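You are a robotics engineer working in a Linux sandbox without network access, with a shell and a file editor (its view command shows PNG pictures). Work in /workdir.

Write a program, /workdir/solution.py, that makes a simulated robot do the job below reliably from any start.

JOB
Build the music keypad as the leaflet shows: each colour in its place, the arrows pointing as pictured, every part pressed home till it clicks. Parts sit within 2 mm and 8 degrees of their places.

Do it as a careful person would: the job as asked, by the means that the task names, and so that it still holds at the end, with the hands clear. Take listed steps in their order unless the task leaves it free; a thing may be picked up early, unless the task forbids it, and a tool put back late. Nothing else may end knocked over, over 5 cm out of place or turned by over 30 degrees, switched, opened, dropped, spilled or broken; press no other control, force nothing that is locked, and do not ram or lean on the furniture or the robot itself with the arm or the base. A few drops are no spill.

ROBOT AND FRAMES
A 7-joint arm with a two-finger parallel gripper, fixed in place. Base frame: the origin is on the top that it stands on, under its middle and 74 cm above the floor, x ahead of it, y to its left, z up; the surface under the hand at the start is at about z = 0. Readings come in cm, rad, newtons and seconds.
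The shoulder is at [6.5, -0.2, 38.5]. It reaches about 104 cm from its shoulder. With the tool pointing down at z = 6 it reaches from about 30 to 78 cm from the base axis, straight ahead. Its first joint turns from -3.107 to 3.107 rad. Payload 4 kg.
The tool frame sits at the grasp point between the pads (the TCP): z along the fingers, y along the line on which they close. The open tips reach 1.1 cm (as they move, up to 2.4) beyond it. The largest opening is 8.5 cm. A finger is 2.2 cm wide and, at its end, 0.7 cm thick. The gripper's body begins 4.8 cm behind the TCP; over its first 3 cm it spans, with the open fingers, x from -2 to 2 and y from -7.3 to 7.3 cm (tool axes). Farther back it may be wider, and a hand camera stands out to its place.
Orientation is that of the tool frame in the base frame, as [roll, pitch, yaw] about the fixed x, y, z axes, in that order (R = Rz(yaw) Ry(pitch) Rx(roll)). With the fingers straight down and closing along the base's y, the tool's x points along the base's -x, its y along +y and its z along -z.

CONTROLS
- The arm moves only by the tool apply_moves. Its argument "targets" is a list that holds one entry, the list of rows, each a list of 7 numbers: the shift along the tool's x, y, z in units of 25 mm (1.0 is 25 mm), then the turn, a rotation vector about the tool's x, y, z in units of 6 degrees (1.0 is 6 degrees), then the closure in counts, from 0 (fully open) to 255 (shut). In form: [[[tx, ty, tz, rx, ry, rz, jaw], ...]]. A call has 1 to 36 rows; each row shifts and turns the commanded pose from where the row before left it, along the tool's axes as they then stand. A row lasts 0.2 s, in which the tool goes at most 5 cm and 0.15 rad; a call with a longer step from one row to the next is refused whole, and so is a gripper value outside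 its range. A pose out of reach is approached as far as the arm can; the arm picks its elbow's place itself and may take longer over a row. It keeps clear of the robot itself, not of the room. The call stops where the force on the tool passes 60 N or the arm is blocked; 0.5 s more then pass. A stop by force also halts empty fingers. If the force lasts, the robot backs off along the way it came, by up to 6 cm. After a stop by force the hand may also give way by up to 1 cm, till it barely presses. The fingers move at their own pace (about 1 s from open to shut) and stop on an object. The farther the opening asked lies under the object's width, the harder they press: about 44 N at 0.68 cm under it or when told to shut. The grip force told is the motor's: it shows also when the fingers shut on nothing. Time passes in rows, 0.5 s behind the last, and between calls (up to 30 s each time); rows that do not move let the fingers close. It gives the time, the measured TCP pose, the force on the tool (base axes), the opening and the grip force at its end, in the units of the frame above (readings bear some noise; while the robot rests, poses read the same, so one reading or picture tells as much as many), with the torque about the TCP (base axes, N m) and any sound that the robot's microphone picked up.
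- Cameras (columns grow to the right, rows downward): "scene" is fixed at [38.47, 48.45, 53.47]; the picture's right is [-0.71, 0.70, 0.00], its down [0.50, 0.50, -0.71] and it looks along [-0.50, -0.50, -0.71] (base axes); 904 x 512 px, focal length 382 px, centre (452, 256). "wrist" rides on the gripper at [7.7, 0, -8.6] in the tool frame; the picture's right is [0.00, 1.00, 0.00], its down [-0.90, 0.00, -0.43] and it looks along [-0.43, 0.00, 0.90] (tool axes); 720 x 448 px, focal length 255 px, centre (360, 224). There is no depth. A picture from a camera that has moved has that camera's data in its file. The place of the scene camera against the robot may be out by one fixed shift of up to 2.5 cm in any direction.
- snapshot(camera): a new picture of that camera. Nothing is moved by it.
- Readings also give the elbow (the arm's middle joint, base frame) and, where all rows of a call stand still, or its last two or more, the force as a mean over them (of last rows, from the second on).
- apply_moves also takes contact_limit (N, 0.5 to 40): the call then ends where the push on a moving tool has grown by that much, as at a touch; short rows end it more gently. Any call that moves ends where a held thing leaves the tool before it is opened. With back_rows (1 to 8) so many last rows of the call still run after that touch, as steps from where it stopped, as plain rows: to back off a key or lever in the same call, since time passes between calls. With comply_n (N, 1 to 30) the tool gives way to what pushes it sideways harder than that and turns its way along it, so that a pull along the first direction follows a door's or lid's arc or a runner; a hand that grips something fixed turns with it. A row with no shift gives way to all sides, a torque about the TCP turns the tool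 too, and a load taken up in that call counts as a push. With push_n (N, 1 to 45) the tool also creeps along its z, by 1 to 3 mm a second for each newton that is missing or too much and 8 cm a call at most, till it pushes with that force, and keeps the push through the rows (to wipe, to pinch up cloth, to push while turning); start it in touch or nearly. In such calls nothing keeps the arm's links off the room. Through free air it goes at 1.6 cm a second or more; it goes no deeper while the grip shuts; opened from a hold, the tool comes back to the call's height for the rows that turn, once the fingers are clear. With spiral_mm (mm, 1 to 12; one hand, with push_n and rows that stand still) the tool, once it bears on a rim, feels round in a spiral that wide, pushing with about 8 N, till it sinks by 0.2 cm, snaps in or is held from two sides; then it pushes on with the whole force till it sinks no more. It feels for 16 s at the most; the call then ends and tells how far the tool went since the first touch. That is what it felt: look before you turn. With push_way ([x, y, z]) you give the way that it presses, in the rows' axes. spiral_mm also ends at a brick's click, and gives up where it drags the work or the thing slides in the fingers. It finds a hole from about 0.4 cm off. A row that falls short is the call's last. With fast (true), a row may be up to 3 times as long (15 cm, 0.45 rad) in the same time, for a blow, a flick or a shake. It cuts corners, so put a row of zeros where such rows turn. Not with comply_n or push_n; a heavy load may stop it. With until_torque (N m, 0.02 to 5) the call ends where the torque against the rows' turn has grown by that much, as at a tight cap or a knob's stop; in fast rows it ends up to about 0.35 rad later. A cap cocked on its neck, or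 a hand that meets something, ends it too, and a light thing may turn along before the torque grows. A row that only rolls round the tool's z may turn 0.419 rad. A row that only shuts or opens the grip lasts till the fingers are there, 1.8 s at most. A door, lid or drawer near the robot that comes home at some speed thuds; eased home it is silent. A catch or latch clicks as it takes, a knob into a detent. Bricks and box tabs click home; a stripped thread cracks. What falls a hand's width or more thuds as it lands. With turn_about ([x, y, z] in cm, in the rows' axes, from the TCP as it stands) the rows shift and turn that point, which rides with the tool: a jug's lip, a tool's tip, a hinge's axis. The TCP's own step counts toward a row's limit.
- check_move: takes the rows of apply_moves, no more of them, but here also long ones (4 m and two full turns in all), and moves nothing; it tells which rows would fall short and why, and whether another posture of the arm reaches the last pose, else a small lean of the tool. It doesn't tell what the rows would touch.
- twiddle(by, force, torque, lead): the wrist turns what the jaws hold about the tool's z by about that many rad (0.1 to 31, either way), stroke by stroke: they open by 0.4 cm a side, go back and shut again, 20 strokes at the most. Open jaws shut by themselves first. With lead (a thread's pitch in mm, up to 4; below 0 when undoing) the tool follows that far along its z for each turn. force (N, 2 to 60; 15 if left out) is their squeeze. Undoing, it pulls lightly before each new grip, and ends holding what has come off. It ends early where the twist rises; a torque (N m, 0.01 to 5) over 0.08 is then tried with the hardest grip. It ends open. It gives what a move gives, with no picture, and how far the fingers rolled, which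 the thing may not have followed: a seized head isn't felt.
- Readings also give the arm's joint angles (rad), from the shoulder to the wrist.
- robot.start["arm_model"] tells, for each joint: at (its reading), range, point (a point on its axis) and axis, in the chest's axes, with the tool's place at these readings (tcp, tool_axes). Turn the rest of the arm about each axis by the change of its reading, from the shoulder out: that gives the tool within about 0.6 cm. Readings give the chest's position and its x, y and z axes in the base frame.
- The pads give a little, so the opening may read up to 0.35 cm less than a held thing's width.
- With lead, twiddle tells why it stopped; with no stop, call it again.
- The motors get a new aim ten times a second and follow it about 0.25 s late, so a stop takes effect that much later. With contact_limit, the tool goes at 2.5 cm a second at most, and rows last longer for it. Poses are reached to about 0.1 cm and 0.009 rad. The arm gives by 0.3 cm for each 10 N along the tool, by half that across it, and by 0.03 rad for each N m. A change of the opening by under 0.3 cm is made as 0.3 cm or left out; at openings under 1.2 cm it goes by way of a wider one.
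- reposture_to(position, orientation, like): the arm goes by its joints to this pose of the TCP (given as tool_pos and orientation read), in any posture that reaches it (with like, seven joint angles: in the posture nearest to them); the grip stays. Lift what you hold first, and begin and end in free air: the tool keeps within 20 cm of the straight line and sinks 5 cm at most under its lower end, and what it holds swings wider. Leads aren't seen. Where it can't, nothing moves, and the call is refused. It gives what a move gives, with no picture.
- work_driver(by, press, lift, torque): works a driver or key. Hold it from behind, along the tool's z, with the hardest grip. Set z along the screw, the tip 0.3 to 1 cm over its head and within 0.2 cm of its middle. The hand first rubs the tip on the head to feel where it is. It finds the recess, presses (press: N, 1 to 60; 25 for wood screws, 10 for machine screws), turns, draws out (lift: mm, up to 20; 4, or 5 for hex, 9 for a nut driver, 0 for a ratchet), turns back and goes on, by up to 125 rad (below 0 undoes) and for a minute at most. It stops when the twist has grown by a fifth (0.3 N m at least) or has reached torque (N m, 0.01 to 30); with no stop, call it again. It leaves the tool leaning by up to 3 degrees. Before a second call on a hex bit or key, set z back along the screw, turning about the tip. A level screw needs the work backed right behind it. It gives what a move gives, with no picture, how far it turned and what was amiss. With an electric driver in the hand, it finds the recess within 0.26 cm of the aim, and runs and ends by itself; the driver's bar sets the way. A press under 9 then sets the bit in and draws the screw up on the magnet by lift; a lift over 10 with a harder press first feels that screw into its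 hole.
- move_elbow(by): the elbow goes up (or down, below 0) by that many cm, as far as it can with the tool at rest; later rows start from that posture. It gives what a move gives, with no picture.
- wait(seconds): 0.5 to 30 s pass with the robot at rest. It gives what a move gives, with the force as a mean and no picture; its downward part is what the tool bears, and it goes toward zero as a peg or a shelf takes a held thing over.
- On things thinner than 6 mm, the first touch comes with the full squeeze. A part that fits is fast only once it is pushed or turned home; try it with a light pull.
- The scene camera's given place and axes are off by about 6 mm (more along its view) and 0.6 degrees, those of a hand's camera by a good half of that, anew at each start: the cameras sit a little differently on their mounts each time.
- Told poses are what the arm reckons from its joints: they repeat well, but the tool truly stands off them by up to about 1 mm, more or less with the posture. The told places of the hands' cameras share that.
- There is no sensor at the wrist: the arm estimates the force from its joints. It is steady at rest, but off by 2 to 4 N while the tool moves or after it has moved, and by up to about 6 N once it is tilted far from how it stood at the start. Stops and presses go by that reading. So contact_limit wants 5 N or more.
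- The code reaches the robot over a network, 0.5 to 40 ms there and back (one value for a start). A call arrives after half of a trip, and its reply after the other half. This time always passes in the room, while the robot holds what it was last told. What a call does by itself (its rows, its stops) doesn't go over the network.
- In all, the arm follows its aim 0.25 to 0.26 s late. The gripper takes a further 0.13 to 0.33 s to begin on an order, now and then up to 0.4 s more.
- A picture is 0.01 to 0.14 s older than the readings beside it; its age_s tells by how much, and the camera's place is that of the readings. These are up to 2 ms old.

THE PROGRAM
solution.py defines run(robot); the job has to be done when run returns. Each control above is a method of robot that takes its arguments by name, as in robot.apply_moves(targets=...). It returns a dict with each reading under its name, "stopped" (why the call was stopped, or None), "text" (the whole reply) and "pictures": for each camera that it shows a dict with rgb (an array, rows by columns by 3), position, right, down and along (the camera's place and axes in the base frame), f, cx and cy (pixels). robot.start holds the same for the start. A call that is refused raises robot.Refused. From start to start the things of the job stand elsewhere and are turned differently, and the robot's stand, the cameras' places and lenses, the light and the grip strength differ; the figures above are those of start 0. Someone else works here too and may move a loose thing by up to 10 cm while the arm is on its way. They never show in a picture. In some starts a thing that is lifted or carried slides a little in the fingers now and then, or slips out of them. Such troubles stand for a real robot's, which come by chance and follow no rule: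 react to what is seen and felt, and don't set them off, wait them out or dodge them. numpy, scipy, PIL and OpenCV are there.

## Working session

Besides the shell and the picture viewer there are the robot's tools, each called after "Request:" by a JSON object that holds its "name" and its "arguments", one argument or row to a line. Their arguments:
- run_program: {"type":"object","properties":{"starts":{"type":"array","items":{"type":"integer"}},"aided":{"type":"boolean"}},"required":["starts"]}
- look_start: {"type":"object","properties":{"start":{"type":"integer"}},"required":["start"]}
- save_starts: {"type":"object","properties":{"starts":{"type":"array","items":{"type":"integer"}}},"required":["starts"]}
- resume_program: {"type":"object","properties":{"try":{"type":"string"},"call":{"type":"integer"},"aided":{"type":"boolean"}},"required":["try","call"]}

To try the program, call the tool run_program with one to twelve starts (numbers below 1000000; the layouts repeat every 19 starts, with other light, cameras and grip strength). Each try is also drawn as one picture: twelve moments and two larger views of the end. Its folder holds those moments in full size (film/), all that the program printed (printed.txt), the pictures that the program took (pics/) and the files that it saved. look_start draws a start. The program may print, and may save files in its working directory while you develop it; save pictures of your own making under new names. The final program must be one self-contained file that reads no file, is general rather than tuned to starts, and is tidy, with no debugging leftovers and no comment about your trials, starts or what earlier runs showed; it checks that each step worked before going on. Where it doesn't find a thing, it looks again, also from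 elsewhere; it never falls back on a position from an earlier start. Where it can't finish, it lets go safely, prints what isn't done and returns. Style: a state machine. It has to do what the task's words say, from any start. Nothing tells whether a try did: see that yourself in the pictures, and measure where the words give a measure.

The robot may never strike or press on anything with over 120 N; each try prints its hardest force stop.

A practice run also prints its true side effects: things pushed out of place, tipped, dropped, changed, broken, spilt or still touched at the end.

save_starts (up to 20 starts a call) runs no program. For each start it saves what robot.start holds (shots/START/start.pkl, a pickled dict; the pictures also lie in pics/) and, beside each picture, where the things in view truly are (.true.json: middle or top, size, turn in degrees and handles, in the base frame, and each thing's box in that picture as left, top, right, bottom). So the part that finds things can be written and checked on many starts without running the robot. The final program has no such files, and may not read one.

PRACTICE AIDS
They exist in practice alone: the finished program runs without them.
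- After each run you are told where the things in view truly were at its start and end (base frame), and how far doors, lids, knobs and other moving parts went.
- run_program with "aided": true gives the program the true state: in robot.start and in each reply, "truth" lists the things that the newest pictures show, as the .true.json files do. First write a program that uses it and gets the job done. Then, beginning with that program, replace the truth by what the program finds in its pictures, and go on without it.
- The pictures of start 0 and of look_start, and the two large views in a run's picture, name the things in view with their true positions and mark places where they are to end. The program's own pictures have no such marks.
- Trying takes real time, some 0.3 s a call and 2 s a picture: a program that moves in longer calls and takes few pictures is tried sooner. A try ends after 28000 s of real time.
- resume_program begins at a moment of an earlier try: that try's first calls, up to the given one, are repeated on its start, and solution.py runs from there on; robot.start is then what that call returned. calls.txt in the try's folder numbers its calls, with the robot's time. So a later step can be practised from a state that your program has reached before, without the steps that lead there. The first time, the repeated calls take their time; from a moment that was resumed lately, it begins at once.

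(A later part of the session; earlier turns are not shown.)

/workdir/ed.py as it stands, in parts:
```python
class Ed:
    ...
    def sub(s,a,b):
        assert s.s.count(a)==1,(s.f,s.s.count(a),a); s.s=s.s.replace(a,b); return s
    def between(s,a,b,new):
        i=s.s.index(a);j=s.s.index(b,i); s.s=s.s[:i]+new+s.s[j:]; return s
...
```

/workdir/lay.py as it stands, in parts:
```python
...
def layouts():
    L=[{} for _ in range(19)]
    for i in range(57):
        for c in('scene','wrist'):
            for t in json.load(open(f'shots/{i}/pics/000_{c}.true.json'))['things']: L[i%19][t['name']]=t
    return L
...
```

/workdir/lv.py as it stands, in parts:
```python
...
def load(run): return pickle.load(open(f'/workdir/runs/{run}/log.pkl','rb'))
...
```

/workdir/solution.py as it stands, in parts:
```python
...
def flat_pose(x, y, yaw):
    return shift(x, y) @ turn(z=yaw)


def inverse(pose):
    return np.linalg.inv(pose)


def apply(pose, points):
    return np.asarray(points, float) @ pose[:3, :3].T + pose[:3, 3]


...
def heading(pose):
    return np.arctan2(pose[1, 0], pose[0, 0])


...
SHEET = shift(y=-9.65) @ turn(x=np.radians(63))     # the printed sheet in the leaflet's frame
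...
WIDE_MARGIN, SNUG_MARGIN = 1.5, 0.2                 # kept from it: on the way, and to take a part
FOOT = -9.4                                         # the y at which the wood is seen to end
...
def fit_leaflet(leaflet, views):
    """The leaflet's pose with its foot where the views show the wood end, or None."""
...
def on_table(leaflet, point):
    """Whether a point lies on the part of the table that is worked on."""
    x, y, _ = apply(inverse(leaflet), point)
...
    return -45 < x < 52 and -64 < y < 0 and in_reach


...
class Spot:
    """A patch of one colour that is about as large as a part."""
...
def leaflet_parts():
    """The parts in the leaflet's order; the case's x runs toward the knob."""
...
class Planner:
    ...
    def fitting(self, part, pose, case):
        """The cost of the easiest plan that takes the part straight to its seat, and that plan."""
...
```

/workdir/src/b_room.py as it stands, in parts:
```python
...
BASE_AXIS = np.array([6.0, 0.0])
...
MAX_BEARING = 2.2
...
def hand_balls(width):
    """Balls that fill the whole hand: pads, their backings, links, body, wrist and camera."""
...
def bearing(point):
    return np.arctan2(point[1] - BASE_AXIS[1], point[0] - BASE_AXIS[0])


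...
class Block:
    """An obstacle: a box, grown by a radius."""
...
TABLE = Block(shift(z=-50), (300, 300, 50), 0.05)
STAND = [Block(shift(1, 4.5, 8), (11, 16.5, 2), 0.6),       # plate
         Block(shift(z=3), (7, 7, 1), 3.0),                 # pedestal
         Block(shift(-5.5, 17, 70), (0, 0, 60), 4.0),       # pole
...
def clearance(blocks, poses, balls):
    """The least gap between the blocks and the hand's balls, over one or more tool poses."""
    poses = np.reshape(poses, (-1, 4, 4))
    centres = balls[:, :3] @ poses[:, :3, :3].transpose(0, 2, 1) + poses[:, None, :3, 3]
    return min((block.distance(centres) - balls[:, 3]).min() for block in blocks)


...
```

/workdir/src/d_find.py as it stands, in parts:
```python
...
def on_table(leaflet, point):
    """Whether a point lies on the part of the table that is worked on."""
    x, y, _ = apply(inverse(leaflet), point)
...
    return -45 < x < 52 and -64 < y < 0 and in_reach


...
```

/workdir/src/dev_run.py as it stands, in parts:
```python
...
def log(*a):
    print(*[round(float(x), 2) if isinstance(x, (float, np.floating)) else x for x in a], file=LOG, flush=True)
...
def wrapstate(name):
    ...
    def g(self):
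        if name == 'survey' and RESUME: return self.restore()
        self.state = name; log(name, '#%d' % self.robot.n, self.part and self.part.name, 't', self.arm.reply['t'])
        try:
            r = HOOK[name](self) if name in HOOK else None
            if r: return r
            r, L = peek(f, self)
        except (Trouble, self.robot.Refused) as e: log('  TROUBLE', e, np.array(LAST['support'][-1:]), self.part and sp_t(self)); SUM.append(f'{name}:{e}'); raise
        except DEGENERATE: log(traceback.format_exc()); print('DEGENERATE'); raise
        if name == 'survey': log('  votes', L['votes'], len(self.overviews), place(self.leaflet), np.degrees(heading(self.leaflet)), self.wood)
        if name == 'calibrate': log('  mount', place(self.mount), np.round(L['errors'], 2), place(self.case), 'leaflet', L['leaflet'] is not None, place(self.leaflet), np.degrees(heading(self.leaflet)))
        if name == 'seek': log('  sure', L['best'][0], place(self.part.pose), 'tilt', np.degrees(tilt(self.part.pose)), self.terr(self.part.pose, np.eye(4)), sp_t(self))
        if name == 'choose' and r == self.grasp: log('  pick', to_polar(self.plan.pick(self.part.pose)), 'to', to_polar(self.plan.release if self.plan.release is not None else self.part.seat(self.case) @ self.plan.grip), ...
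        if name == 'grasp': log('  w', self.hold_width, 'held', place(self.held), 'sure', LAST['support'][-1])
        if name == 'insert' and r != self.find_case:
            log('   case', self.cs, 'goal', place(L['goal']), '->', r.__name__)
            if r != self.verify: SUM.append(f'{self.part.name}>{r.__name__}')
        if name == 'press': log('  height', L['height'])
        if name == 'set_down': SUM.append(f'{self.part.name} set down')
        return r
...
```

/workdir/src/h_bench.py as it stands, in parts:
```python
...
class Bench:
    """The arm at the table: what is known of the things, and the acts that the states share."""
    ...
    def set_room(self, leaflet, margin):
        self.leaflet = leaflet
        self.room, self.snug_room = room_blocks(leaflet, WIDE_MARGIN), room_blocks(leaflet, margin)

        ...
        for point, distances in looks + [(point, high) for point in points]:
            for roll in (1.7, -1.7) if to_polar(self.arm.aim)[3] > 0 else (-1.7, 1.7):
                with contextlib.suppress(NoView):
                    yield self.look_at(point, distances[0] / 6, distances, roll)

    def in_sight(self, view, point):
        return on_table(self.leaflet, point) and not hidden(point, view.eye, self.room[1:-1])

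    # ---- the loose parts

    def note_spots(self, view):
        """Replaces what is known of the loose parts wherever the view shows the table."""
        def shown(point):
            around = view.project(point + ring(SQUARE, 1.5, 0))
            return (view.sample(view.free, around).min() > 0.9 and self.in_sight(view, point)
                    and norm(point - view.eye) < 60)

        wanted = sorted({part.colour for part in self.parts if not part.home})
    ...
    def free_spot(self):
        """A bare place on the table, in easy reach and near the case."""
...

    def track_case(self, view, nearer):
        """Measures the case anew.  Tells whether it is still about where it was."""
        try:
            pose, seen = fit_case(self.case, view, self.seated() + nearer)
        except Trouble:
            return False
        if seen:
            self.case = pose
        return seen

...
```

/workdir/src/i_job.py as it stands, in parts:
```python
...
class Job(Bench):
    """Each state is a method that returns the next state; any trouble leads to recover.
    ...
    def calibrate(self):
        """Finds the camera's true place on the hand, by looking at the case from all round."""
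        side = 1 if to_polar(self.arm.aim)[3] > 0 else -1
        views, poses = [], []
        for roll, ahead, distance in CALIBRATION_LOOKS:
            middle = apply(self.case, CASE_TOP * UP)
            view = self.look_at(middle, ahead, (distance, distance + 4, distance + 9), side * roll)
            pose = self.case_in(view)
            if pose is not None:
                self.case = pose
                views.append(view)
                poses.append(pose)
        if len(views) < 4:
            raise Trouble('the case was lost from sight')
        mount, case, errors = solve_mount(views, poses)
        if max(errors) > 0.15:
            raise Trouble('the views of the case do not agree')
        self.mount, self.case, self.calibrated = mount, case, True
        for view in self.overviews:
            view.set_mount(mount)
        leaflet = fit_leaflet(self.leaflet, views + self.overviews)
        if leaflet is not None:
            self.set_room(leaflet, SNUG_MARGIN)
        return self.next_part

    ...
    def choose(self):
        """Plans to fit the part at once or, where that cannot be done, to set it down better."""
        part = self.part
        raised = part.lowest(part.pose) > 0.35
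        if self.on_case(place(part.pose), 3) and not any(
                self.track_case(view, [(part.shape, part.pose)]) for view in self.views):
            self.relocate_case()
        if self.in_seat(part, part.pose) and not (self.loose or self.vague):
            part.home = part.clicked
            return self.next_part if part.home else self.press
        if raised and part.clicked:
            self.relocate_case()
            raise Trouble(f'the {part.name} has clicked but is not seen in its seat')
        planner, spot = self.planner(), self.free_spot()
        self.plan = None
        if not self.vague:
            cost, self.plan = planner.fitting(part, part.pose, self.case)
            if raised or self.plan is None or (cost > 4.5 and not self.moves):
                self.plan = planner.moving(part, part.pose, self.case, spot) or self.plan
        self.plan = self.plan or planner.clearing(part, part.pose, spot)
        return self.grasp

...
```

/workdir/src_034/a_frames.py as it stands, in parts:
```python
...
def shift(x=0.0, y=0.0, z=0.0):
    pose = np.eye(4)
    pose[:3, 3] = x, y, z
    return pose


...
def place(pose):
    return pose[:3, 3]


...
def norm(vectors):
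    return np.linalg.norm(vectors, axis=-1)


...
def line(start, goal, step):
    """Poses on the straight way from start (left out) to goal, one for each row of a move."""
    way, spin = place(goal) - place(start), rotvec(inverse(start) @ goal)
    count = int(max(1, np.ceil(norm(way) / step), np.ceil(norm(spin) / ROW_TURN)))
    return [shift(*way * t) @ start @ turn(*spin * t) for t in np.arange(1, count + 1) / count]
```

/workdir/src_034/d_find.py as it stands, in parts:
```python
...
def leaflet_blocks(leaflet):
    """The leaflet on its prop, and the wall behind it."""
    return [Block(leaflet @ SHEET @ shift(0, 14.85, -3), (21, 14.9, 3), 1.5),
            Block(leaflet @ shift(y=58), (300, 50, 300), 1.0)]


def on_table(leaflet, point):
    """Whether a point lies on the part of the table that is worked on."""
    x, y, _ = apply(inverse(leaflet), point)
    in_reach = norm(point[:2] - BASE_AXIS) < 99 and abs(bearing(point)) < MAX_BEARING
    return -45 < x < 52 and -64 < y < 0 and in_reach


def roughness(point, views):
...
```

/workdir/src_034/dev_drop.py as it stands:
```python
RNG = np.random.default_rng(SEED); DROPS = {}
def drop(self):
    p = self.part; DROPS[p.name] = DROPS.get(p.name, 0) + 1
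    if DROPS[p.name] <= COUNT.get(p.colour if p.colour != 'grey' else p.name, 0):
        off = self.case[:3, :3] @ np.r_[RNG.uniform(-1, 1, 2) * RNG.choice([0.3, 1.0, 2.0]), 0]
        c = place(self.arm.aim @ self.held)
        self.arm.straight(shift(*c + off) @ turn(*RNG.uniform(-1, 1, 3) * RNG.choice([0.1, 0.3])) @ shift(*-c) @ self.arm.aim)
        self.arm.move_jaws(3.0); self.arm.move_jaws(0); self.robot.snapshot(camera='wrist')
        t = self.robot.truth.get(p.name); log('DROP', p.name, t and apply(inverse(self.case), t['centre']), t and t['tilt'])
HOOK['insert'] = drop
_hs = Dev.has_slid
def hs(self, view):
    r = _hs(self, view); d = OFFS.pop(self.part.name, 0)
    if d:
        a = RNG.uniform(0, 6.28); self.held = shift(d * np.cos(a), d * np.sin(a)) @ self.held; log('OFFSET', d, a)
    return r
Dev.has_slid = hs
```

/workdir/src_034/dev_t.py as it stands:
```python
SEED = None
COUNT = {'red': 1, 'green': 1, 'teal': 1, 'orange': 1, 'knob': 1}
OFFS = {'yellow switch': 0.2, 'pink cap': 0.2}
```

Request:
{"name": "run_program", "arguments": {
  "starts": [158,161,162,150,155,145,153,160],
  "aided": true
}}

```text
start 158: the program ran to its end; ended at 838 s after 496 calls; force stops 0; side effects: none; picture: runs/037_start158/film.png
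truly, at the start (base frame, cm): keypad case middle [34.0, -22.0, 1.4], turned -75.0 degrees; blue key switch middle [19.2, -38.4, 0.9], turned 54.0 degrees; teal key cap middle [3.5, -26.7, 0.5], turned 17.0 degrees; red key switch middle [23.0, -37.2, 0.9], turned -85.0 degrees; white key cap middle [20.5, -23.1, 0.5], turned -48.0 degrees; yellow key switch middle [14.6, -29.6, 0.9], turned 13.0 degrees; pink key cap middle [8.6, -49.7, 0.5], turned -144.0 degrees; green key switch middle [6.8, -36.1, 0.9], turned -142.0 degrees; orange key cap middle [19.9, -47.1, 0.5], turned -164.0 degrees; volume knob middle [31.5, -43.0, 0.8], turned 16.0 degrees; keypad leaflet middle [50.6, -26.9, 13.3], turned -89.0 degrees; switch holder middle [18.8, -14.0, 0.4], turned -89.0 degrees
truly, at the end (base frame, cm): keypad case middle [34.0, -22.1, 1.4], turned -75.0 degrees; teal key cap middle [33.0, -18.1, 2.9], turned -75.0 degrees; white key cap middle [33.5, -19.9, 2.9], turned -75.0 degrees; pink key cap middle [34.0, -21.8, 2.9], turned -165.0 degrees; orange key cap middle [34.4, -23.6, 2.9], turned -75.0 degrees; volume knob middle [35.2, -26.3, 2.5], turned 22.0 degrees; switch holder middle [18.8, -14.0, 0.4], turned -89.0 degrees; keypad leaflet middle [50.6, -26.9, 13.3], turned -89.0 degrees
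DROP red switch [ 3.48 -1.66  0.9 ] 0
insert: the red switch slipped out
carry: the yellow switch slipped out
DROP teal cap [-15.43  -1.82   0.5 ] 0
insert: the teal cap slipped out
DROP white cap [-4.22 -1.52  0.5 ] 0
insert: the white cap slipped out
DROP orange cap [-0.72 -1.29  0.5 ] 0
insert: the orange cap slipped out
DROP knob [-10.83  -1.61   0.8 ] 0
insert: the knob slipped out
The keypad is built.
{'yellow switch set down': 2, 'teal cap set down': 1} calls 496 pics 123 t 837.8 cpu 71 maxf 25 MB 413

start 161: the program ran to its end; ended at 1078 s after 666 calls; force stops 0; side effects: none; picture: runs/037_start161/film.png
truly, at the start (base frame, cm): keypad case middle [47.9, 38.9, 1.4], turned -68.0 degrees; blue key switch middle [51.9, 27.6, 0.9], turned -100.0 degrees; teal key cap middle [57.1, 18.2, 0.5], turned -178.0 degrees; red key switch middle [53.1, 17.0, 0.9], turned 117.0 degrees; white key cap middle [58.7, 45.7, 0.5], turned -105.0 degrees; yellow key switch middle [59.8, 32.8, 0.9], turned -78.0 degrees; pink key cap middle [61.4, 21.0, 0.5], turned 178.0 degrees; green key switch middle [48.4, 24.3, 0.9], turned -106.0 degrees; orange key cap middle [43.0, 27.2, 0.5], turned -110.0 degrees; volume knob middle [68.2, 17.9, 0.8], turned 43.0 degrees; switch holder middle [35.0, 27.3, 0.4], turned 5.0 degrees
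truly, at the end (base frame, cm): keypad case middle [47.9, 39.0, 1.4], turned -69.0 degrees; teal key cap middle [46.4, 42.8, 2.9], turned -69.0 degrees; white key cap middle [47.1, 41.0, 2.9], turned -69.0 degrees; pink key cap middle [47.8, 39.2, 2.9], turned 111.0 degrees; orange key cap middle [48.5, 37.5, 2.9], turned -69.0 degrees; volume knob middle [49.5, 34.9, 2.5], turned -41.0 degrees; switch holder middle [35.0, 27.3, 0.4], turned 5.0 degrees; keypad leaflet middle [55.7, 60.5, 13.3], turned 9.0 degrees
DROP red switch [-18.5   -1.45   0.9 ] 0
insert: the red switch slipped out
grasp: the yellow switch slipped out
DROP teal cap [-7.07 -1.46  0.5 ] 0
insert: the teal cap slipped out
set_down: the teal cap slipped out
DROP white cap [-19.07  -1.87   0.5 ] 0
insert: the white cap slipped out
carry: the white cap slipped out
grasp: the white cap is no longer where it was
DROP orange cap [-6.3  -1.68  0.5 ] 0
insert: the orange cap slipped out
DROP knob [-2.02 -1.51  0.8 ] 0
insert: the knob slipped out
The keypad is built.
{'yellow switch set down': 5, 'white cap set down': 3, 'orange cap set down': 1} calls 666 pics 176 t 1078.1 cpu 134 maxf 32 MB 434

start 162: the program ran to its end; ended at 906 s after 570 calls; force stops 0; side effects: none; picture: runs/037_start162/film.png
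truly, at the start (base frame, cm): keypad case middle [44.7, 32.0, 1.4], turned -168.0 degrees; blue key switch middle [32.9, 21.3, 0.9], turned 151.0 degrees; teal key cap middle [41.9, 1.2, 0.5], turned 28.0 degrees; red key switch middle [37.1, 7.2, 0.9], turned 87.0 degrees; white key cap middle [47.1, 7.8, 0.5], turned -11.0 degrees; yellow key switch middle [57.9, 18.7, 0.9], turned 174.0 degrees; pink key cap middle [54.4, 28.0, 0.5], turned 39.0 degrees; green key switch middle [40.0, 16.6, 0.9], turned -166.0 degrees; orange key cap middle [24.6, 32.6, 0.5], turned 27.0 degrees; volume knob middle [63.6, 17.5, 0.8], turned -113.0 degrees; keypad leaflet middle [42.2, 50.0, 13.3], turned -8.0 degrees; switch holder middle [22.1, 22.3, 0.4], turned -4.0 degrees
truly, at the end (base frame, cm): keypad case middle [44.7, 32.0, 1.4], turned -168.0 degrees; teal key cap middle [48.8, 32.9, 2.9], turned -168.0 degrees; white key cap middle [46.9, 32.5, 2.9], turned -168.0 degrees; pink key cap middle [45.0, 32.1, 2.9], turned 12.0 degrees; orange key cap middle [43.2, 31.7, 2.9], turned -168.0 degrees; volume knob middle [40.4, 31.1, 2.5], turned -109.0 degrees; keypad leaflet middle [42.2, 50.0, 13.3], turned -8.0 degrees; switch holder middle [22.1, 22.3, 0.4], turned -4.0 degrees
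DROP red switch [ 3.48 -3.09  0.7 ] 112
insert: the red switch slipped out
DROP teal cap [11.56 -1.65  0.5 ] 0
insert: the teal cap slipped out
DROP white cap [-0.68 -2.97  0.5 ] 0
insert: the white cap slipped out
DROP orange cap [-2.11 -3.57  0.5 ] 180
insert: the orange cap slipped out
DROP knob [14.65 -1.42  0.8 ] 0
insert: the knob slipped out
The keypad is built.
{'red switch set down': 2, 'teal cap set down': 2, 'white cap set down': 1, 'orange cap set down': 2, 'knob set down': 1} calls 570 pics 141 t 906.4 cpu 85 maxf 28 MB 490

start 150: the program ran to its end; ended at 731 s after 468 calls; force stops 0; side effects: none; picture: runs/037_start150/film.png
truly, at the start (base frame, cm): keypad case middle [56.5, 45.5, 1.4], turned 120.0 degrees; blue key switch middle [30.5, 47.0, 0.9], turned 9.0 degrees; teal key cap middle [41.0, 32.5, 0.5], turned -173.0 degrees; red key switch middle [49.1, 36.4, 0.9], turned 145.0 degrees; white key cap middle [60.4, 14.1, 0.5], turned 166.0 degrees; yellow key switch middle [48.5, 30.7, 0.9], turned -93.0 degrees; pink key cap middle [72.7, 24.4, 0.5], turned -166.0 degrees; green key switch middle [59.1, 20.6, 0.9], turned 37.0 degrees; orange key cap middle [44.7, 42.1, 0.5], turned -37.0 degrees; volume knob middle [58.4, 30.7, 0.8], turned 124.0 degrees; switch holder middle [31.7, 32.0, 0.4], turned 2.0 degrees; keypad leaflet middle [49.2, 64.4, 13.3], turned 4.0 degrees
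truly, at the end (base frame, cm): keypad case middle [56.5, 45.6, 1.4], turned 121.0 degrees; teal key cap middle [58.6, 42.0, 2.9], turned 121.0 degrees; white key cap middle [57.6, 43.7, 2.9], turned 121.0 degrees; pink key cap middle [56.7, 45.3, 2.9], turned -59.0 degrees; orange key cap middle [55.7, 47.0, 2.9], turned 121.0 degrees; volume knob middle [54.3, 49.4, 2.5], turned 31.0 degrees; keypad leaflet middle [49.2, 64.5, 13.3], turned 4.0 degrees; switch holder middle [31.7, 32.0, 0.4], turned 2.0 degrees
DROP red switch [ 3.2  -1.07  0.9 ] 0
insert: the red switch slipped out
DROP teal cap [ 4.58 -1.36  0.5 ] 0
insert: the teal cap slipped out
DROP white cap [-4.97 -1.84  0.5 ] 0
insert: the white cap slipped out
DROP orange cap [11.69 -1.42  0.5 ] 0
insert: the orange cap slipped out
DROP knob [ 2.98 -1.35  0.8 ] 0
insert: the knob slipped out
The keypad is built.
{'teal cap set down': 1, 'white cap set down': 1, 'orange cap set down': 1} calls 468 pics 114 t 731.2 cpu 57 maxf 26 MB 393

start 155: the program ran to its end; ended at 1029 s after 621 calls; force stops 0; side effects: none; picture: runs/037_start155/film.png
truly, at the start (base frame, cm): keypad case middle [26.6, 29.5, 1.4], turned -117.0 degrees; blue key switch middle [3.0, 24.2, 0.9], turned -142.0 degrees; teal key cap middle [37.1, 5.2, 0.5], turned 96.0 degrees; red key switch middle [30.9, 19.1, 0.9], turned 39.0 degrees; white key cap middle [23.6, 16.9, 0.5], turned 118.0 degrees; yellow key switch middle [29.5, 9.3, 0.9], turned 58.0 degrees; pink key cap middle [58.7, 10.0, 0.5], turned -36.0 degrees; green key switch middle [22.3, 9.0, 0.9], turned 79.0 degrees; orange key cap middle [33.2, -3.8, 0.5], turned 172.0 degrees; volume knob middle [31.1, 14.0, 0.8], turned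 57.0 degrees
truly, at the end (base frame, cm): keypad case middle [26.6, 29.5, 1.4], turned -116.0 degrees; teal key cap middle [28.4, 33.1, 2.9], turned -116.0 degrees; white key cap middle [27.5, 31.4, 2.9], turned -115.0 degrees; pink key cap middle [26.7, 29.7, 2.9], turned 154.0 degrees; orange key cap middle [25.8, 28.0, 2.9], turned -116.0 degrees; volume knob middle [24.6, 25.5, 2.5], turned -29.0 degrees; switch holder middle [12.2, 17.5, 0.4], turned -6.0 degrees; keypad leaflet middle [33.1, 47.7, 13.3], turned -6.0 degrees
DROP red switch [ 2.28 -2.66  0.7 ] 112
insert: the red switch slipped out
insert: the teal cap slipped out
DROP white cap [ 3.61 -2.92  0.5 ] 0
insert: the white cap slipped out
carry: the pink cap slipped out
DROP orange cap [-5.56 -1.82  0.5 ] 0
insert: the orange cap slipped out
DROP knob [-14.28  -1.27   0.8 ] 0
insert: the knob slipped out
carry: the knob slipped out
The keypad is built.
{'blue switch set down': 1, 'red switch set down': 3, 'teal cap set down': 2, 'pink cap set down': 1, 'orange cap set down': 1, 'knob set down': 1} calls 621 pics 155 t 1029.2 cpu 102 maxf 23 MB 520

start 145: the program ran to its end; ended at 362 s after 192 calls; force stops 0; side effects: none; picture: runs/037_start145/film.png
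truly, at the start (base frame, cm): keypad case middle [33.8, 24.9, 1.4], turned 57.0 degrees; blue key switch middle [29.5, 12.7, 0.9], turned 179.0 degrees; teal key cap middle [52.4, 7.3, 0.5], turned 128.0 degrees; red key switch middle [19.7, -3.6, 0.9], turned 67.0 degrees; white key cap middle [44.6, -3.2, 0.5], turned 71.0 degrees; yellow key switch middle [27.5, 6.6, 0.9], turned -82.0 degrees; pink key cap middle [51.4, 23.0, 0.5], turned 108.0 degrees; green key switch middle [25.7, 12.5, 0.9], turned 133.0 degrees; orange key cap middle [46.4, 6.3, 0.5], turned -2.0 degrees; volume knob middle [33.8, 9.8, 0.8], turned -150.0 degrees; keypad leaflet middle [34.4, 43.9, 13.3], turned -5.0 degrees; switch holder middle [13.9, 14.4, 0.4], turned -6.0 degrees
truly, at the end (base frame, cm): keypad case middle [33.8, 24.9, 1.4], turned 57.0 degrees; blue key switch middle [31.5, 21.4, 1.8], turned -123.0 degrees; teal key cap middle [52.4, 7.3, 0.5], turned 128.0 degrees; red key switch middle [19.7, -3.6, 0.9], turned 67.0 degrees; white key cap middle [44.6, -3.2, 0.5], turned 71.0 degrees; yellow key switch middle [27.5, 6.6, 0.9], turned -82.0 degrees; pink key cap middle [51.4, 23.0, 0.5], turned 108.0 degrees; green key switch middle [25.7, 12.5, 0.9], turned 133.0 degrees; orange key cap middle [46.4, 6.3, 0.5], turned -2.0 degrees; volume knob middle [33.8, 9.8, 0.8], turned -150.0 degrees
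seek: the red switch is not in sight
seek: the red switch is not in sight
seek: the red switch is not in sight
seek: the red switch is not in sight
seek: the red switch is not in sight
Not fitted: red switch, yellow switch, green switch, teal cap, white cap, pink cap, orange cap, knob
{} calls 192 pics 78 t 361.6 cpu 16 maxf 19 MB 283

start 153: the program ran to its end; ended at 335 s after 267 calls; force stops 0; side effects: none; picture: runs/037_start153/film.png
truly, at the start (base frame, cm): keypad case middle [71.8, 16.2, 1.4], turned 154.0 degrees; blue key switch middle [58.1, 33.4, 0.9], turned 76.0 degrees; teal key cap middle [61.5, 1.7, 0.5], turned -19.0 degrees; red key switch middle [54.9, 23.4, 0.9], turned -151.0 degrees; white key cap middle [62.1, 21.5, 0.5], turned -98.0 degrees; yellow key switch middle [59.6, 17.5, 0.9], turned -15.0 degrees; pink key cap middle [46.1, 17.0, 0.5], turned -74.0 degrees; green key switch middle [50.8, 32.6, 0.9], turned -72.0 degrees; orange key cap middle [67.9, 31.0, 0.5], turned -132.0 degrees; volume knob middle [58.0, 11.9, 0.8], turned -11.0 degrees; switch holder middle [40.7, 10.1, 0.4], turned 40.0 degrees; keypad leaflet middle [37.3, 38.7, 13.3], turned 37.0 degrees
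truly, at the end (base frame, cm): keypad case middle [71.8, 16.2, 1.4], turned 154.0 degrees; teal key cap middle [75.5, 14.4, 2.9], turned 154.0 degrees; white key cap middle [73.8, 15.2, 2.9], turned 154.0 degrees; pink key cap middle [72.1, 16.1, 2.9], turned -116.0 degrees; orange key cap middle [70.3, 16.9, 2.9], turned 154.0 degrees; volume knob middle [67.8, 18.1, 2.5], turned -44.0 degrees; switch holder middle [40.7, 10.1, 0.4], turned 40.0 degrees; keypad leaflet middle [37.3, 38.7, 13.3], turned 37.0 degrees
The keypad is built.
{} calls 267 pics 62 t 334.5 cpu 25 maxf 27 MB 391

start 160: the program ran to its end; ended at 914 s after 554 calls; force stops 0; side effects: none; picture: runs/037_start160/film.png
truly, at the start (base frame, cm): keypad case middle [14.6, -31.6, 1.4], turned -56.0 degrees; blue key switch middle [25.5, -9.8, 0.9], turned 1.0 degrees; teal key cap middle [41.0, -26.0, 0.5], turned -106.0 degrees; red key switch middle [28.2, -13.1, 0.9], turned 6.0 degrees; white key cap middle [24.9, -28.7, 0.5], turned 128.0 degrees; yellow key switch middle [38.7, -14.2, 0.9], turned -21.0 degrees; pink key cap middle [20.7, -18.1, 0.5], turned -69.0 degrees; green key switch middle [19.8, -9.1, 0.9], turned 125.0 degrees; orange key cap middle [44.5, -33.1, 0.5], turned -43.0 degrees; volume knob middle [27.3, -4.2, 0.8], turned 114.0 degrees; keypad leaflet middle [51.2, 5.0, 13.3], turned -40.0 degrees
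truly, at the end (base frame, cm): keypad case middle [14.4, -31.7, 1.4], turned -55.0 degrees; teal key cap middle [12.0, -28.3, 2.9], turned -56.0 degrees; white key cap middle [13.1, -29.9, 2.9], turned -55.0 degrees; pink key cap middle [14.2, -31.4, 2.9], turned -54.0 degrees; orange key cap middle [15.3, -33.0, 2.9], turned -56.0 degrees; volume knob middle [16.9, -35.3, 2.5], turned -160.0 degrees; switch holder middle [17.7, 3.5, 0.4], turned -49.0 degrees
DROP red switch [-7.16 -0.85  0.9 ] 0
insert: the red switch slipped out
set_down: the red switch slipped out
DROP teal cap [ 6.   -1.34  0.5 ] 0
insert: the teal cap slipped out
DROP white cap [ 2.56 -1.74  0.5 ] 0
insert: the white cap slipped out
DROP orange cap [ 2.51 -1.52  0.5 ] 0
insert: the orange cap slipped out
carry: the orange cap slipped out
DROP knob [-9.43 -1.56  0.8 ] 0
insert: the knob slipped out
The keypad is built.
{'red switch set down': 2, 'green switch set down': 1, 'white cap set down': 1} calls 554 pics 153 t 913.5 cpu 86 maxf 20 MB 484
```

```bash
cd /workdir && cat > /tmp/e.py <<'EOF'
from ed import Ed
with Ed('d_find.py') as e:
    e.sub('''    in_reach = 15 < norm(point[:2] - BASE_AXIS) < 99 and abs(bearing(point)) < MAX_BEARING
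    return -45 < x < 52 and -64 < y < 0 and in_reach
''', '''    in_reach = norm(point[:2] - BASE_AXIS) < 99 and abs(bearing(point)) < MAX_BEARING
    under_plate = (abs(point - place(PLATE.pose)) < PLATE.half)[:2].all()
    return -45 < x < 52 and -64 < y < 0 and in_reach and not under_plate
''')
with Ed('b_room.py') as e:
    e.sub('''STAND = [Block(shift(1, 4.5, 8), (11, 16.5, 2), 0.6),       # plate
''', '''PLATE = Block(shift(1, 4.5, 8), (11, 16.5, 2), 0.6)
STAND = [PLATE,
''')
EOF
python3 /tmp/e.py && ./mk.sh && cat lay.py | head -40; cat data.py | head -50; grep -l "fitting" t*.py
```

```text
import json,pickle,numpy as np
def layouts():
    L=[{} for _ in range(19)]
    for i in range(57):
        for c in('scene','wrist'):
            for t in json.load(open(f'shots/{i}/pics/000_{c}.true.json'))['things']: L[i%19][t['name']]=t
    return L
if __name__=='__main__':
    L=layouts()
    for k in range(19):
        l=L[k].get('keypad leaflet')
        names=[n for n in L[k] if n not in('keypad leaflet','switch holder')]
        P=np.array([L[k][n]['centre'][:2] for n in names])
        if not l: print(k,'no leaflet',len(L[k]));continue
        a=np.radians(l['yaw']);R=np.array([[np.cos(a),-np.sin(a)],[np.sin(a),np.cos(a)]]);loc=lambda p:(np.array(p)-l['centre'][:2])@R
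        out=[]
        for i in(k,k+19,k+38):
            s=pickle.load(open(f'shots/{i}/start.pkl','rb'));p=np.array(s['tool_pos'][:2]);d=p-[6,0];r=np.linalg.norm(d)
            out.append((loc(p).round().tolist(),loc([6,0]+d/r*26).round().tolist(),round(r)))
        print(k,len(L[k]),l['centre'][:2],l['yaw'],'base',loc([6,0]).round(),'parts x',loc(P)[:,0].min().round(),loc(P)[:,0].max().round(),'y',loc(P)[:,1].min().round(),loc(P)[:,1].max().round(),out)
import pickle,glob,numpy as np,cv2,sys,types
from geo import tile
np.set_printoptions(suppress=True,linewidth=170,precision=3)
def build(*parts):
    m=types.ModuleType('S');sys.modules['S']=m
    exec(compile(''.join(open(f).read() for f in sorted(glob.glob('/workdir/src/[a-z]_*.py'))),'S','exec'),m.__dict__);return m
def logs(pat='runs/01[45]_start*/log.pkl'):
    for f in sorted(glob.glob('/workdir/'+pat),key=lambda f:int(f.split('start')[1].split('/')[0])):
        yield int(f.split('start')[1].split('/')[0]),pickle.load(open(f,'rb'))
def show(im,k=1,g=0.7,inter=cv2.INTER_CUBIC):
    return (255*(np.clip(cv2.resize(np.ascontiguousarray(im[:,:,::-1],'float32'),None,fx=k,fy=k,interpolation=inter),0,255)/255)**g).astype('uint8')
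def overlay(S,v,shape,pose,k=4,pad=8,others=()):
    e,w=shape.visible(pose,v,others);u=v.project(S.apply(pose,e[:,0]))
    lo=np.maximum(np.floor(u.min(0)-pad).astype(int),0);hi=np.ceil(u.max(0)+pad).astype(int)
    im=show(v.rgb[lo[1]:hi[1],lo[0]:hi[0]],k).copy()
    for p,ww in zip((u-lo+0.5)*k-0.5,w): cv2.circle(im,(int(round(p[0])),int(round(p[1]))),1,(0,255,0) if ww>0.6 else (255,255,0),-1)
    return im
def label(im,t):
    cv2.putText(im,t,(2,11),0,.42,(0,0,0),3);cv2.putText(im,t,(2,11),0,.42,(255,255,255));return im
def views(S,L,tag,wood=None,mount=None,margin=12):
    es=[e for e in L if e['tag']==tag];vs=[S.View(e['pic'],e['width']) for e in es]
    for v in vs:
        if mount is not None: v.set_mount(mount)
        v.mask_hand(margin)
    if wood is None: wood=S.table_colour(vs)
    for v in vs: v.sort_colours(wood)
    return es,vs,wood
import json
from PIL import Image
def runview(S,run,e):
    f=f"/workdir/runs/{run}/pics/{e['n']:03d}_wrist"
    if 'pic' in e: p=dict(e['pic']);p['rgb']=cv2.imdecode(p['rgb'],1)
    else:
        p=json.load(open(f+'.json'));p['rgb']=np.array(Image.open(f+'.png').convert('RGB'))
    v=S.View(p,e['width']);v.set_mount(e['mount']);v.mask_hand(3)
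    if e['wood'] is not None: v.sort_colours(e['wood'])
    return v
import os
def runlog(run): return [e for e in pickle.load(open(f'/workdir/runs/{run}/log.pkl','rb')) if 'pic' in e or os.path.exists(f"/workdir/runs/{run}/pics/{e['n']:03d}_wrist.png")]
def crop(v,X,n=90,k=3): return show(cv2.getRectSubPix(v.rgb,(n,n),tuple(v.project(np.array(X,float)))),k)
```

```bash
cd /workdir && grep -n "NO DROP\|mount" runs/037_*/log.txt | cut -c1-220; grep -n "insert #.* teal" -A12 runs/037_start155/log.txt | head -30 | cut -c1-200; grep -c touch runs/037_*/log.txt
```

```text
runs/037_start145/log.txt:5:  mount [ 0.01  0.04 -0.44] [0.01 0.04 0.03 0.02 0.04 0.03] [33.74 24.87  0.  ] leaflet True [33.77 43.82  0.  ] -4.74
runs/037_start150/log.txt:5:  mount [-0.01 -0.43  0.22] [0.03 0.02 0.01 0.01 0.03 0.02] [56.45 45.56  0.  ] leaflet True [48.73 64.44  0.  ] 3.72
runs/037_start153/log.txt:5:  mount [ 0.4   0.12 -0.15] [0.02 0.01 0.02 0.02 0.01 0.01] [71.72 16.16  0.  ] leaflet False [37. 39.  0.] 36.0
runs/037_start153/log.txt:41:NO DROP
runs/037_start153/log.txt:114:NO DROP
runs/037_start153/log.txt:132:NO DROP
runs/037_start153/log.txt:165:NO DROP
runs/037_start153/log.txt:182:NO DROP
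runs/037_start155/log.txt:5:  mount [-0.   -0.27 -0.1 ] [0.02 0.01 0.01 0.01 0.01 0.01] [26.62 29.51  0.  ] leaflet True [32.66 47.64  0.  ] -6.28
runs/037_start158/log.txt:5:  mount [ 0.16  0.09 -0.16] [0.02 0.04 0.03 0.03 0.04 0.02] [ 34.   -22.03   0.  ] leaflet True [ 50.5  -26.83   0.  ] -88.97
runs/037_start160/log.txt:5:  mount [ 0.19  0.02 -0.35] [0.04 0.02 0.04 0.01 0.02 0.06] [ 14.65 -31.62   0.  ] leaflet True [50.36  5.3   0.  ] -39.77
runs/037_start161/log.txt:5:  mount [-0.02 -0.32  0.53] [0.05 0.01 0.02 0.03 0.03 0.01] [47.89 38.99  0.  ] leaflet True [55.97 60.49  0.  ] 8.57
runs/037_start162/log.txt:5:  mount [ 0.28 -0.09  0.16] [0.02 0.03 0.01 0.02 0.02 0.02] [44.76 32.02  0.  ] leaflet True [41.99 49.95  0.  ] -8.0
156:insert #282 teal cap t 461.0
157-     #283 [24.59, 34.28, 7.45] [-1.0, -0.6, 0.5] 0.0 stopped in row 5: the held thing left the tool; the commanded pose is now the measured one
158-  TROUBLE the teal cap slipped out [0.93] ([22.5, 36.8, 0.6], 176)
159-recover #283 teal cap t 462.4
160-seek #283 teal cap t 462.4
161-  measure [22.44 36.82  0.9 ] 0.87 4 180.0
162-  sure 0.87 [22.44 36.84  1.04] tilt 180.0 [0.04 0.04 0.02] ([22.4, 36.8, 0.5], 180)
163-choose #294 teal cap t 483.6
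164-  pick [ 1.64 28.04  2.79 -1.18 -0.61 -0.25] to [ 0.58 67.56  2.46 -0.18  0.13  0.71] MOVE 3.1
165-grasp #294 teal cap t 483.6
166-  w 1.79 held [-0.1   0.    2.14] sure 0.96
167-set_down #302 teal cap t 501.9
168-     #306 [43.75, 29.13, 2.57] [-0.1, -0.5, 3.0] 1.79 touch
--
186:insert #347 teal cap t 599.6
187-  inhand False [ 0.03 -0.   -0.  ] 0.7 w 1.69 1.69 true [ 0.02 -0.01 -0.03] 0
188-     #350 [28.28, 32.78, 5.08] [-0.8, 0.7, 0.3] 1.69 touch heard: snap
189-     #351 [28.28, 32.78, 5.08] [-1.9, -1.3, 8.8] 1.69 
190-   case [0.92 0.94] goal [28.3  32.79  5.04] -> verify
191-verify #354 teal cap t 606.4
192-  share teal cap True [0.86 1.   0.93] [ 0. -0.  0.] case [0.91 0.95] [26.63 29.55  0.01]
193-seek #356 white cap t 607.5
194-  measure [30.8  12.52  0.9 ] 0 2 False
195-  measure [23.69 16.95  0.9 ] 0.99 2 0.0
196-  sure 0.99 [23.6  16.88 -0.02] tilt 0.0 [ 0.   -0.02  0.  ] ([23.6, 16.9, 0.5], 0)
197-choose #364 white cap t 617.6
198-  pick [ 0.92 25.93  2.7  -2.02 -0.13  0.06] to [ 0.95 34.    5.1   0.14  0.02 -0.14] FIT 3.1
runs/037_start145/log.txt:2
runs/037_start150/log.txt:17
runs/037_start153/log.txt:14
runs/037_start155/log.txt:22
runs/037_start158/log.txt:17
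runs/037_start160/log.txt:17
runs/037_start161/log.txt:23
runs/037_start162/log.txt:21
```

```bash
cd /workdir && cat > /tmp/e.py <<'EOF'
from ed import Ed
with Ed('i_job.py') as e:
    e.sub('''        leaflet = fit_leaflet(self.leaflet, views + self.overviews)
        if leaflet is not None:
            self.set_room(leaflet, SNUG_MARGIN)
''', '''        self.measure_leaflet(views + self.overviews)
        self.overviews.clear()
''')
    e.sub('''        planner, spot = self.planner(), self.free_spot()
''', '''        if apply(inverse(self.leaflet), place(part.pose))[1] > FOOT - 4:
            self.measure_leaflet(self.views)
        planner, spot = self.planner(), self.free_spot()
''')
with Ed('h_bench.py') as e:
    e.sub('''    # ---- the loose parts
''', '''    def measure_leaflet(self, views):
        """Finds just where the leaflet stands, so that a part can be taken from its foot."""
        leaflet = fit_leaflet(self.leaflet, views)
        if leaflet is not None:
            self.set_room(leaflet, SNUG_MARGIN)

    # ---- the loose parts
''')
with Ed('dev_run.py') as e:
    e.sub(", 'leaflet', L['leaflet'] is not None, place(self.leaflet), np.degrees(heading(self.leaflet)))", ")")
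    e.sub("    def track_case(", """    def measure_leaflet(self, views):
        old = self.leaflet; Job.measure_leaflet(self, views); t = self.robot.truth.get('keypad leaflet')
        E = t and inverse(flat_pose(*t['centre'][:2], np.radians(t['yaw']))) @ self.leaflet
        log('  leaflet', old is not self.leaflet, t and apply(E, place(SHEET)) - place(SHEET), t and np.degrees(heading(E)))
    def track_case(""")
EOF
python3 /tmp/e.py && ./mk.sh && cat > /tmp/h.py <<'EOF'
import json, glob, numpy as np, collections
import solution as N, solution_034 as O
from lay import layouts
LL = layouts()
cnt = collections.Counter()
for d in sorted(glob.glob('shots/*'), key=lambda d: int(d.split('/')[1])):
    i = int(d.split('/')[1]); T = dict(LL[i % 19])
    for c in ('scene','wrist'):
        for t in json.load(open(f'{d}/pics/000_{c}.true.json'))['things']: T[t['name']] = t
    T = {k.replace('key ','').replace('volume ',''): v for k,v in T.items()}
    if 'keypad leaflet' not in T: continue
    out = {}
    for S in (O, N):
        tp = lambda t: S.flat_pose(*t['centre'][:2], np.radians(t['yaw']))
        b = S.Bench.__new__(S.Bench); b.parts = S.leaflet_parts(); b.failed = []; b.case = tp(T['keypad case']); lf = tp(T['keypad leaflet'])
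        if S is N: b.set_room(lf, S.SNUG_MARGIN)
        else: b.leaflet = lf; b.room = [S.TABLE, *S.STAND, *S.leaflet_blocks(lf)]
        for p in b.parts:
            b.spots = [S.Spot(q.colour, np.r_[T[q.name]['centre'][:2], 0.9], 1) for q in b.parts if not q.home and q.name in T]
            if p.name in T:
                b.part = p; p.pose = tp(T[p.name])
                c, plan = b.planner().fitting(p, p.pose, b.case)
                out.setdefault(p.name, []).append((round(float(c),2), plan and round(plan.opening,2), bool(S.on_table(lf, S.place(p.pose)))))
            p.home = True
    for k, (o, n) in out.items():
        cnt[o == n] += 1
        if o != n or not n[2]: print(i, k, o, n)
print(cnt)
EOF
timeout 570 python3 /tmp/h.py
```

```text
1 green switch (1.05, 2.26, True) (0.3, 2.86, True)
2 red switch (0.6, 2.86, True) (0.02, 2.86, True)
9 white cap (1.58, 3.1, True) (0.38, 3.1, True)
17 blue switch (0.03, 2.86, True) (0.0, 2.86, True)
20 green switch (1.05, 2.26, True) (0.3, 2.86, True)
21 red switch (0.6, 2.86, True) (0.02, 2.86, True)
28 white cap (1.58, 3.1, True) (0.38, 3.1, True)
36 blue switch (0.03, 2.86, True) (0.0, 2.86, True)
39 green switch (1.05, 2.26, True) (0.3, 2.86, True)
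40 red switch (0.6, 2.86, True) (0.02, 2.86, True)
47 white cap (1.58, 3.1, True) (0.38, 3.1, True)
55 blue switch (0.03, 2.86, True) (0.0, 2.86, True)
104 white cap (1.58, 3.1, True) (0.38, 3.1, True)
112 blue switch (0.03, 2.86, True) (0.0, 2.86, True)
115 green switch (1.05, 2.26, True) (0.3, 2.86, True)
116 red switch (0.6, 2.86, True) (0.02, 2.86, True)
Counter({True: 587, False: 16})
```

```bash
cd /workdir && cat > /tmp/e.py <<'EOF'
from ed import Ed
with Ed('g_plan.py') as e:
    e.between('        """Whether the hand is well clear at the high pose', '    def viewpoint', '''        """Whether the way between the poses is free; only the fingers may go near the leaflet."""
        poses, balls = [low, *line(low, high, 1.0)], hand_balls(width)
        return (clearance([*self.snug_room, *blocks], poses, balls) > 0
                and clearance(self.room, poses, balls[balls[:, 2] < -2]) > 0
                and clearance(self.room, high, balls) > 0)

''')
EOF
python3 /tmp/e.py && ./mk.sh && timeout 570 python3 /tmp/h.py; ./mk.sh src/dev_run.py src/dev_t.py src/dev_drop.py
```

```text
1 green switch (1.05, 2.26, True) (0.46, 2.86, True)
20 green switch (1.05, 2.26, True) (0.46, 2.86, True)
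39 green switch (1.05, 2.26, True) (0.46, 2.86, True)
115 green switch (1.05, 2.26, True) (0.46, 2.86, True)
Counter({True: 599, False: 4})
```

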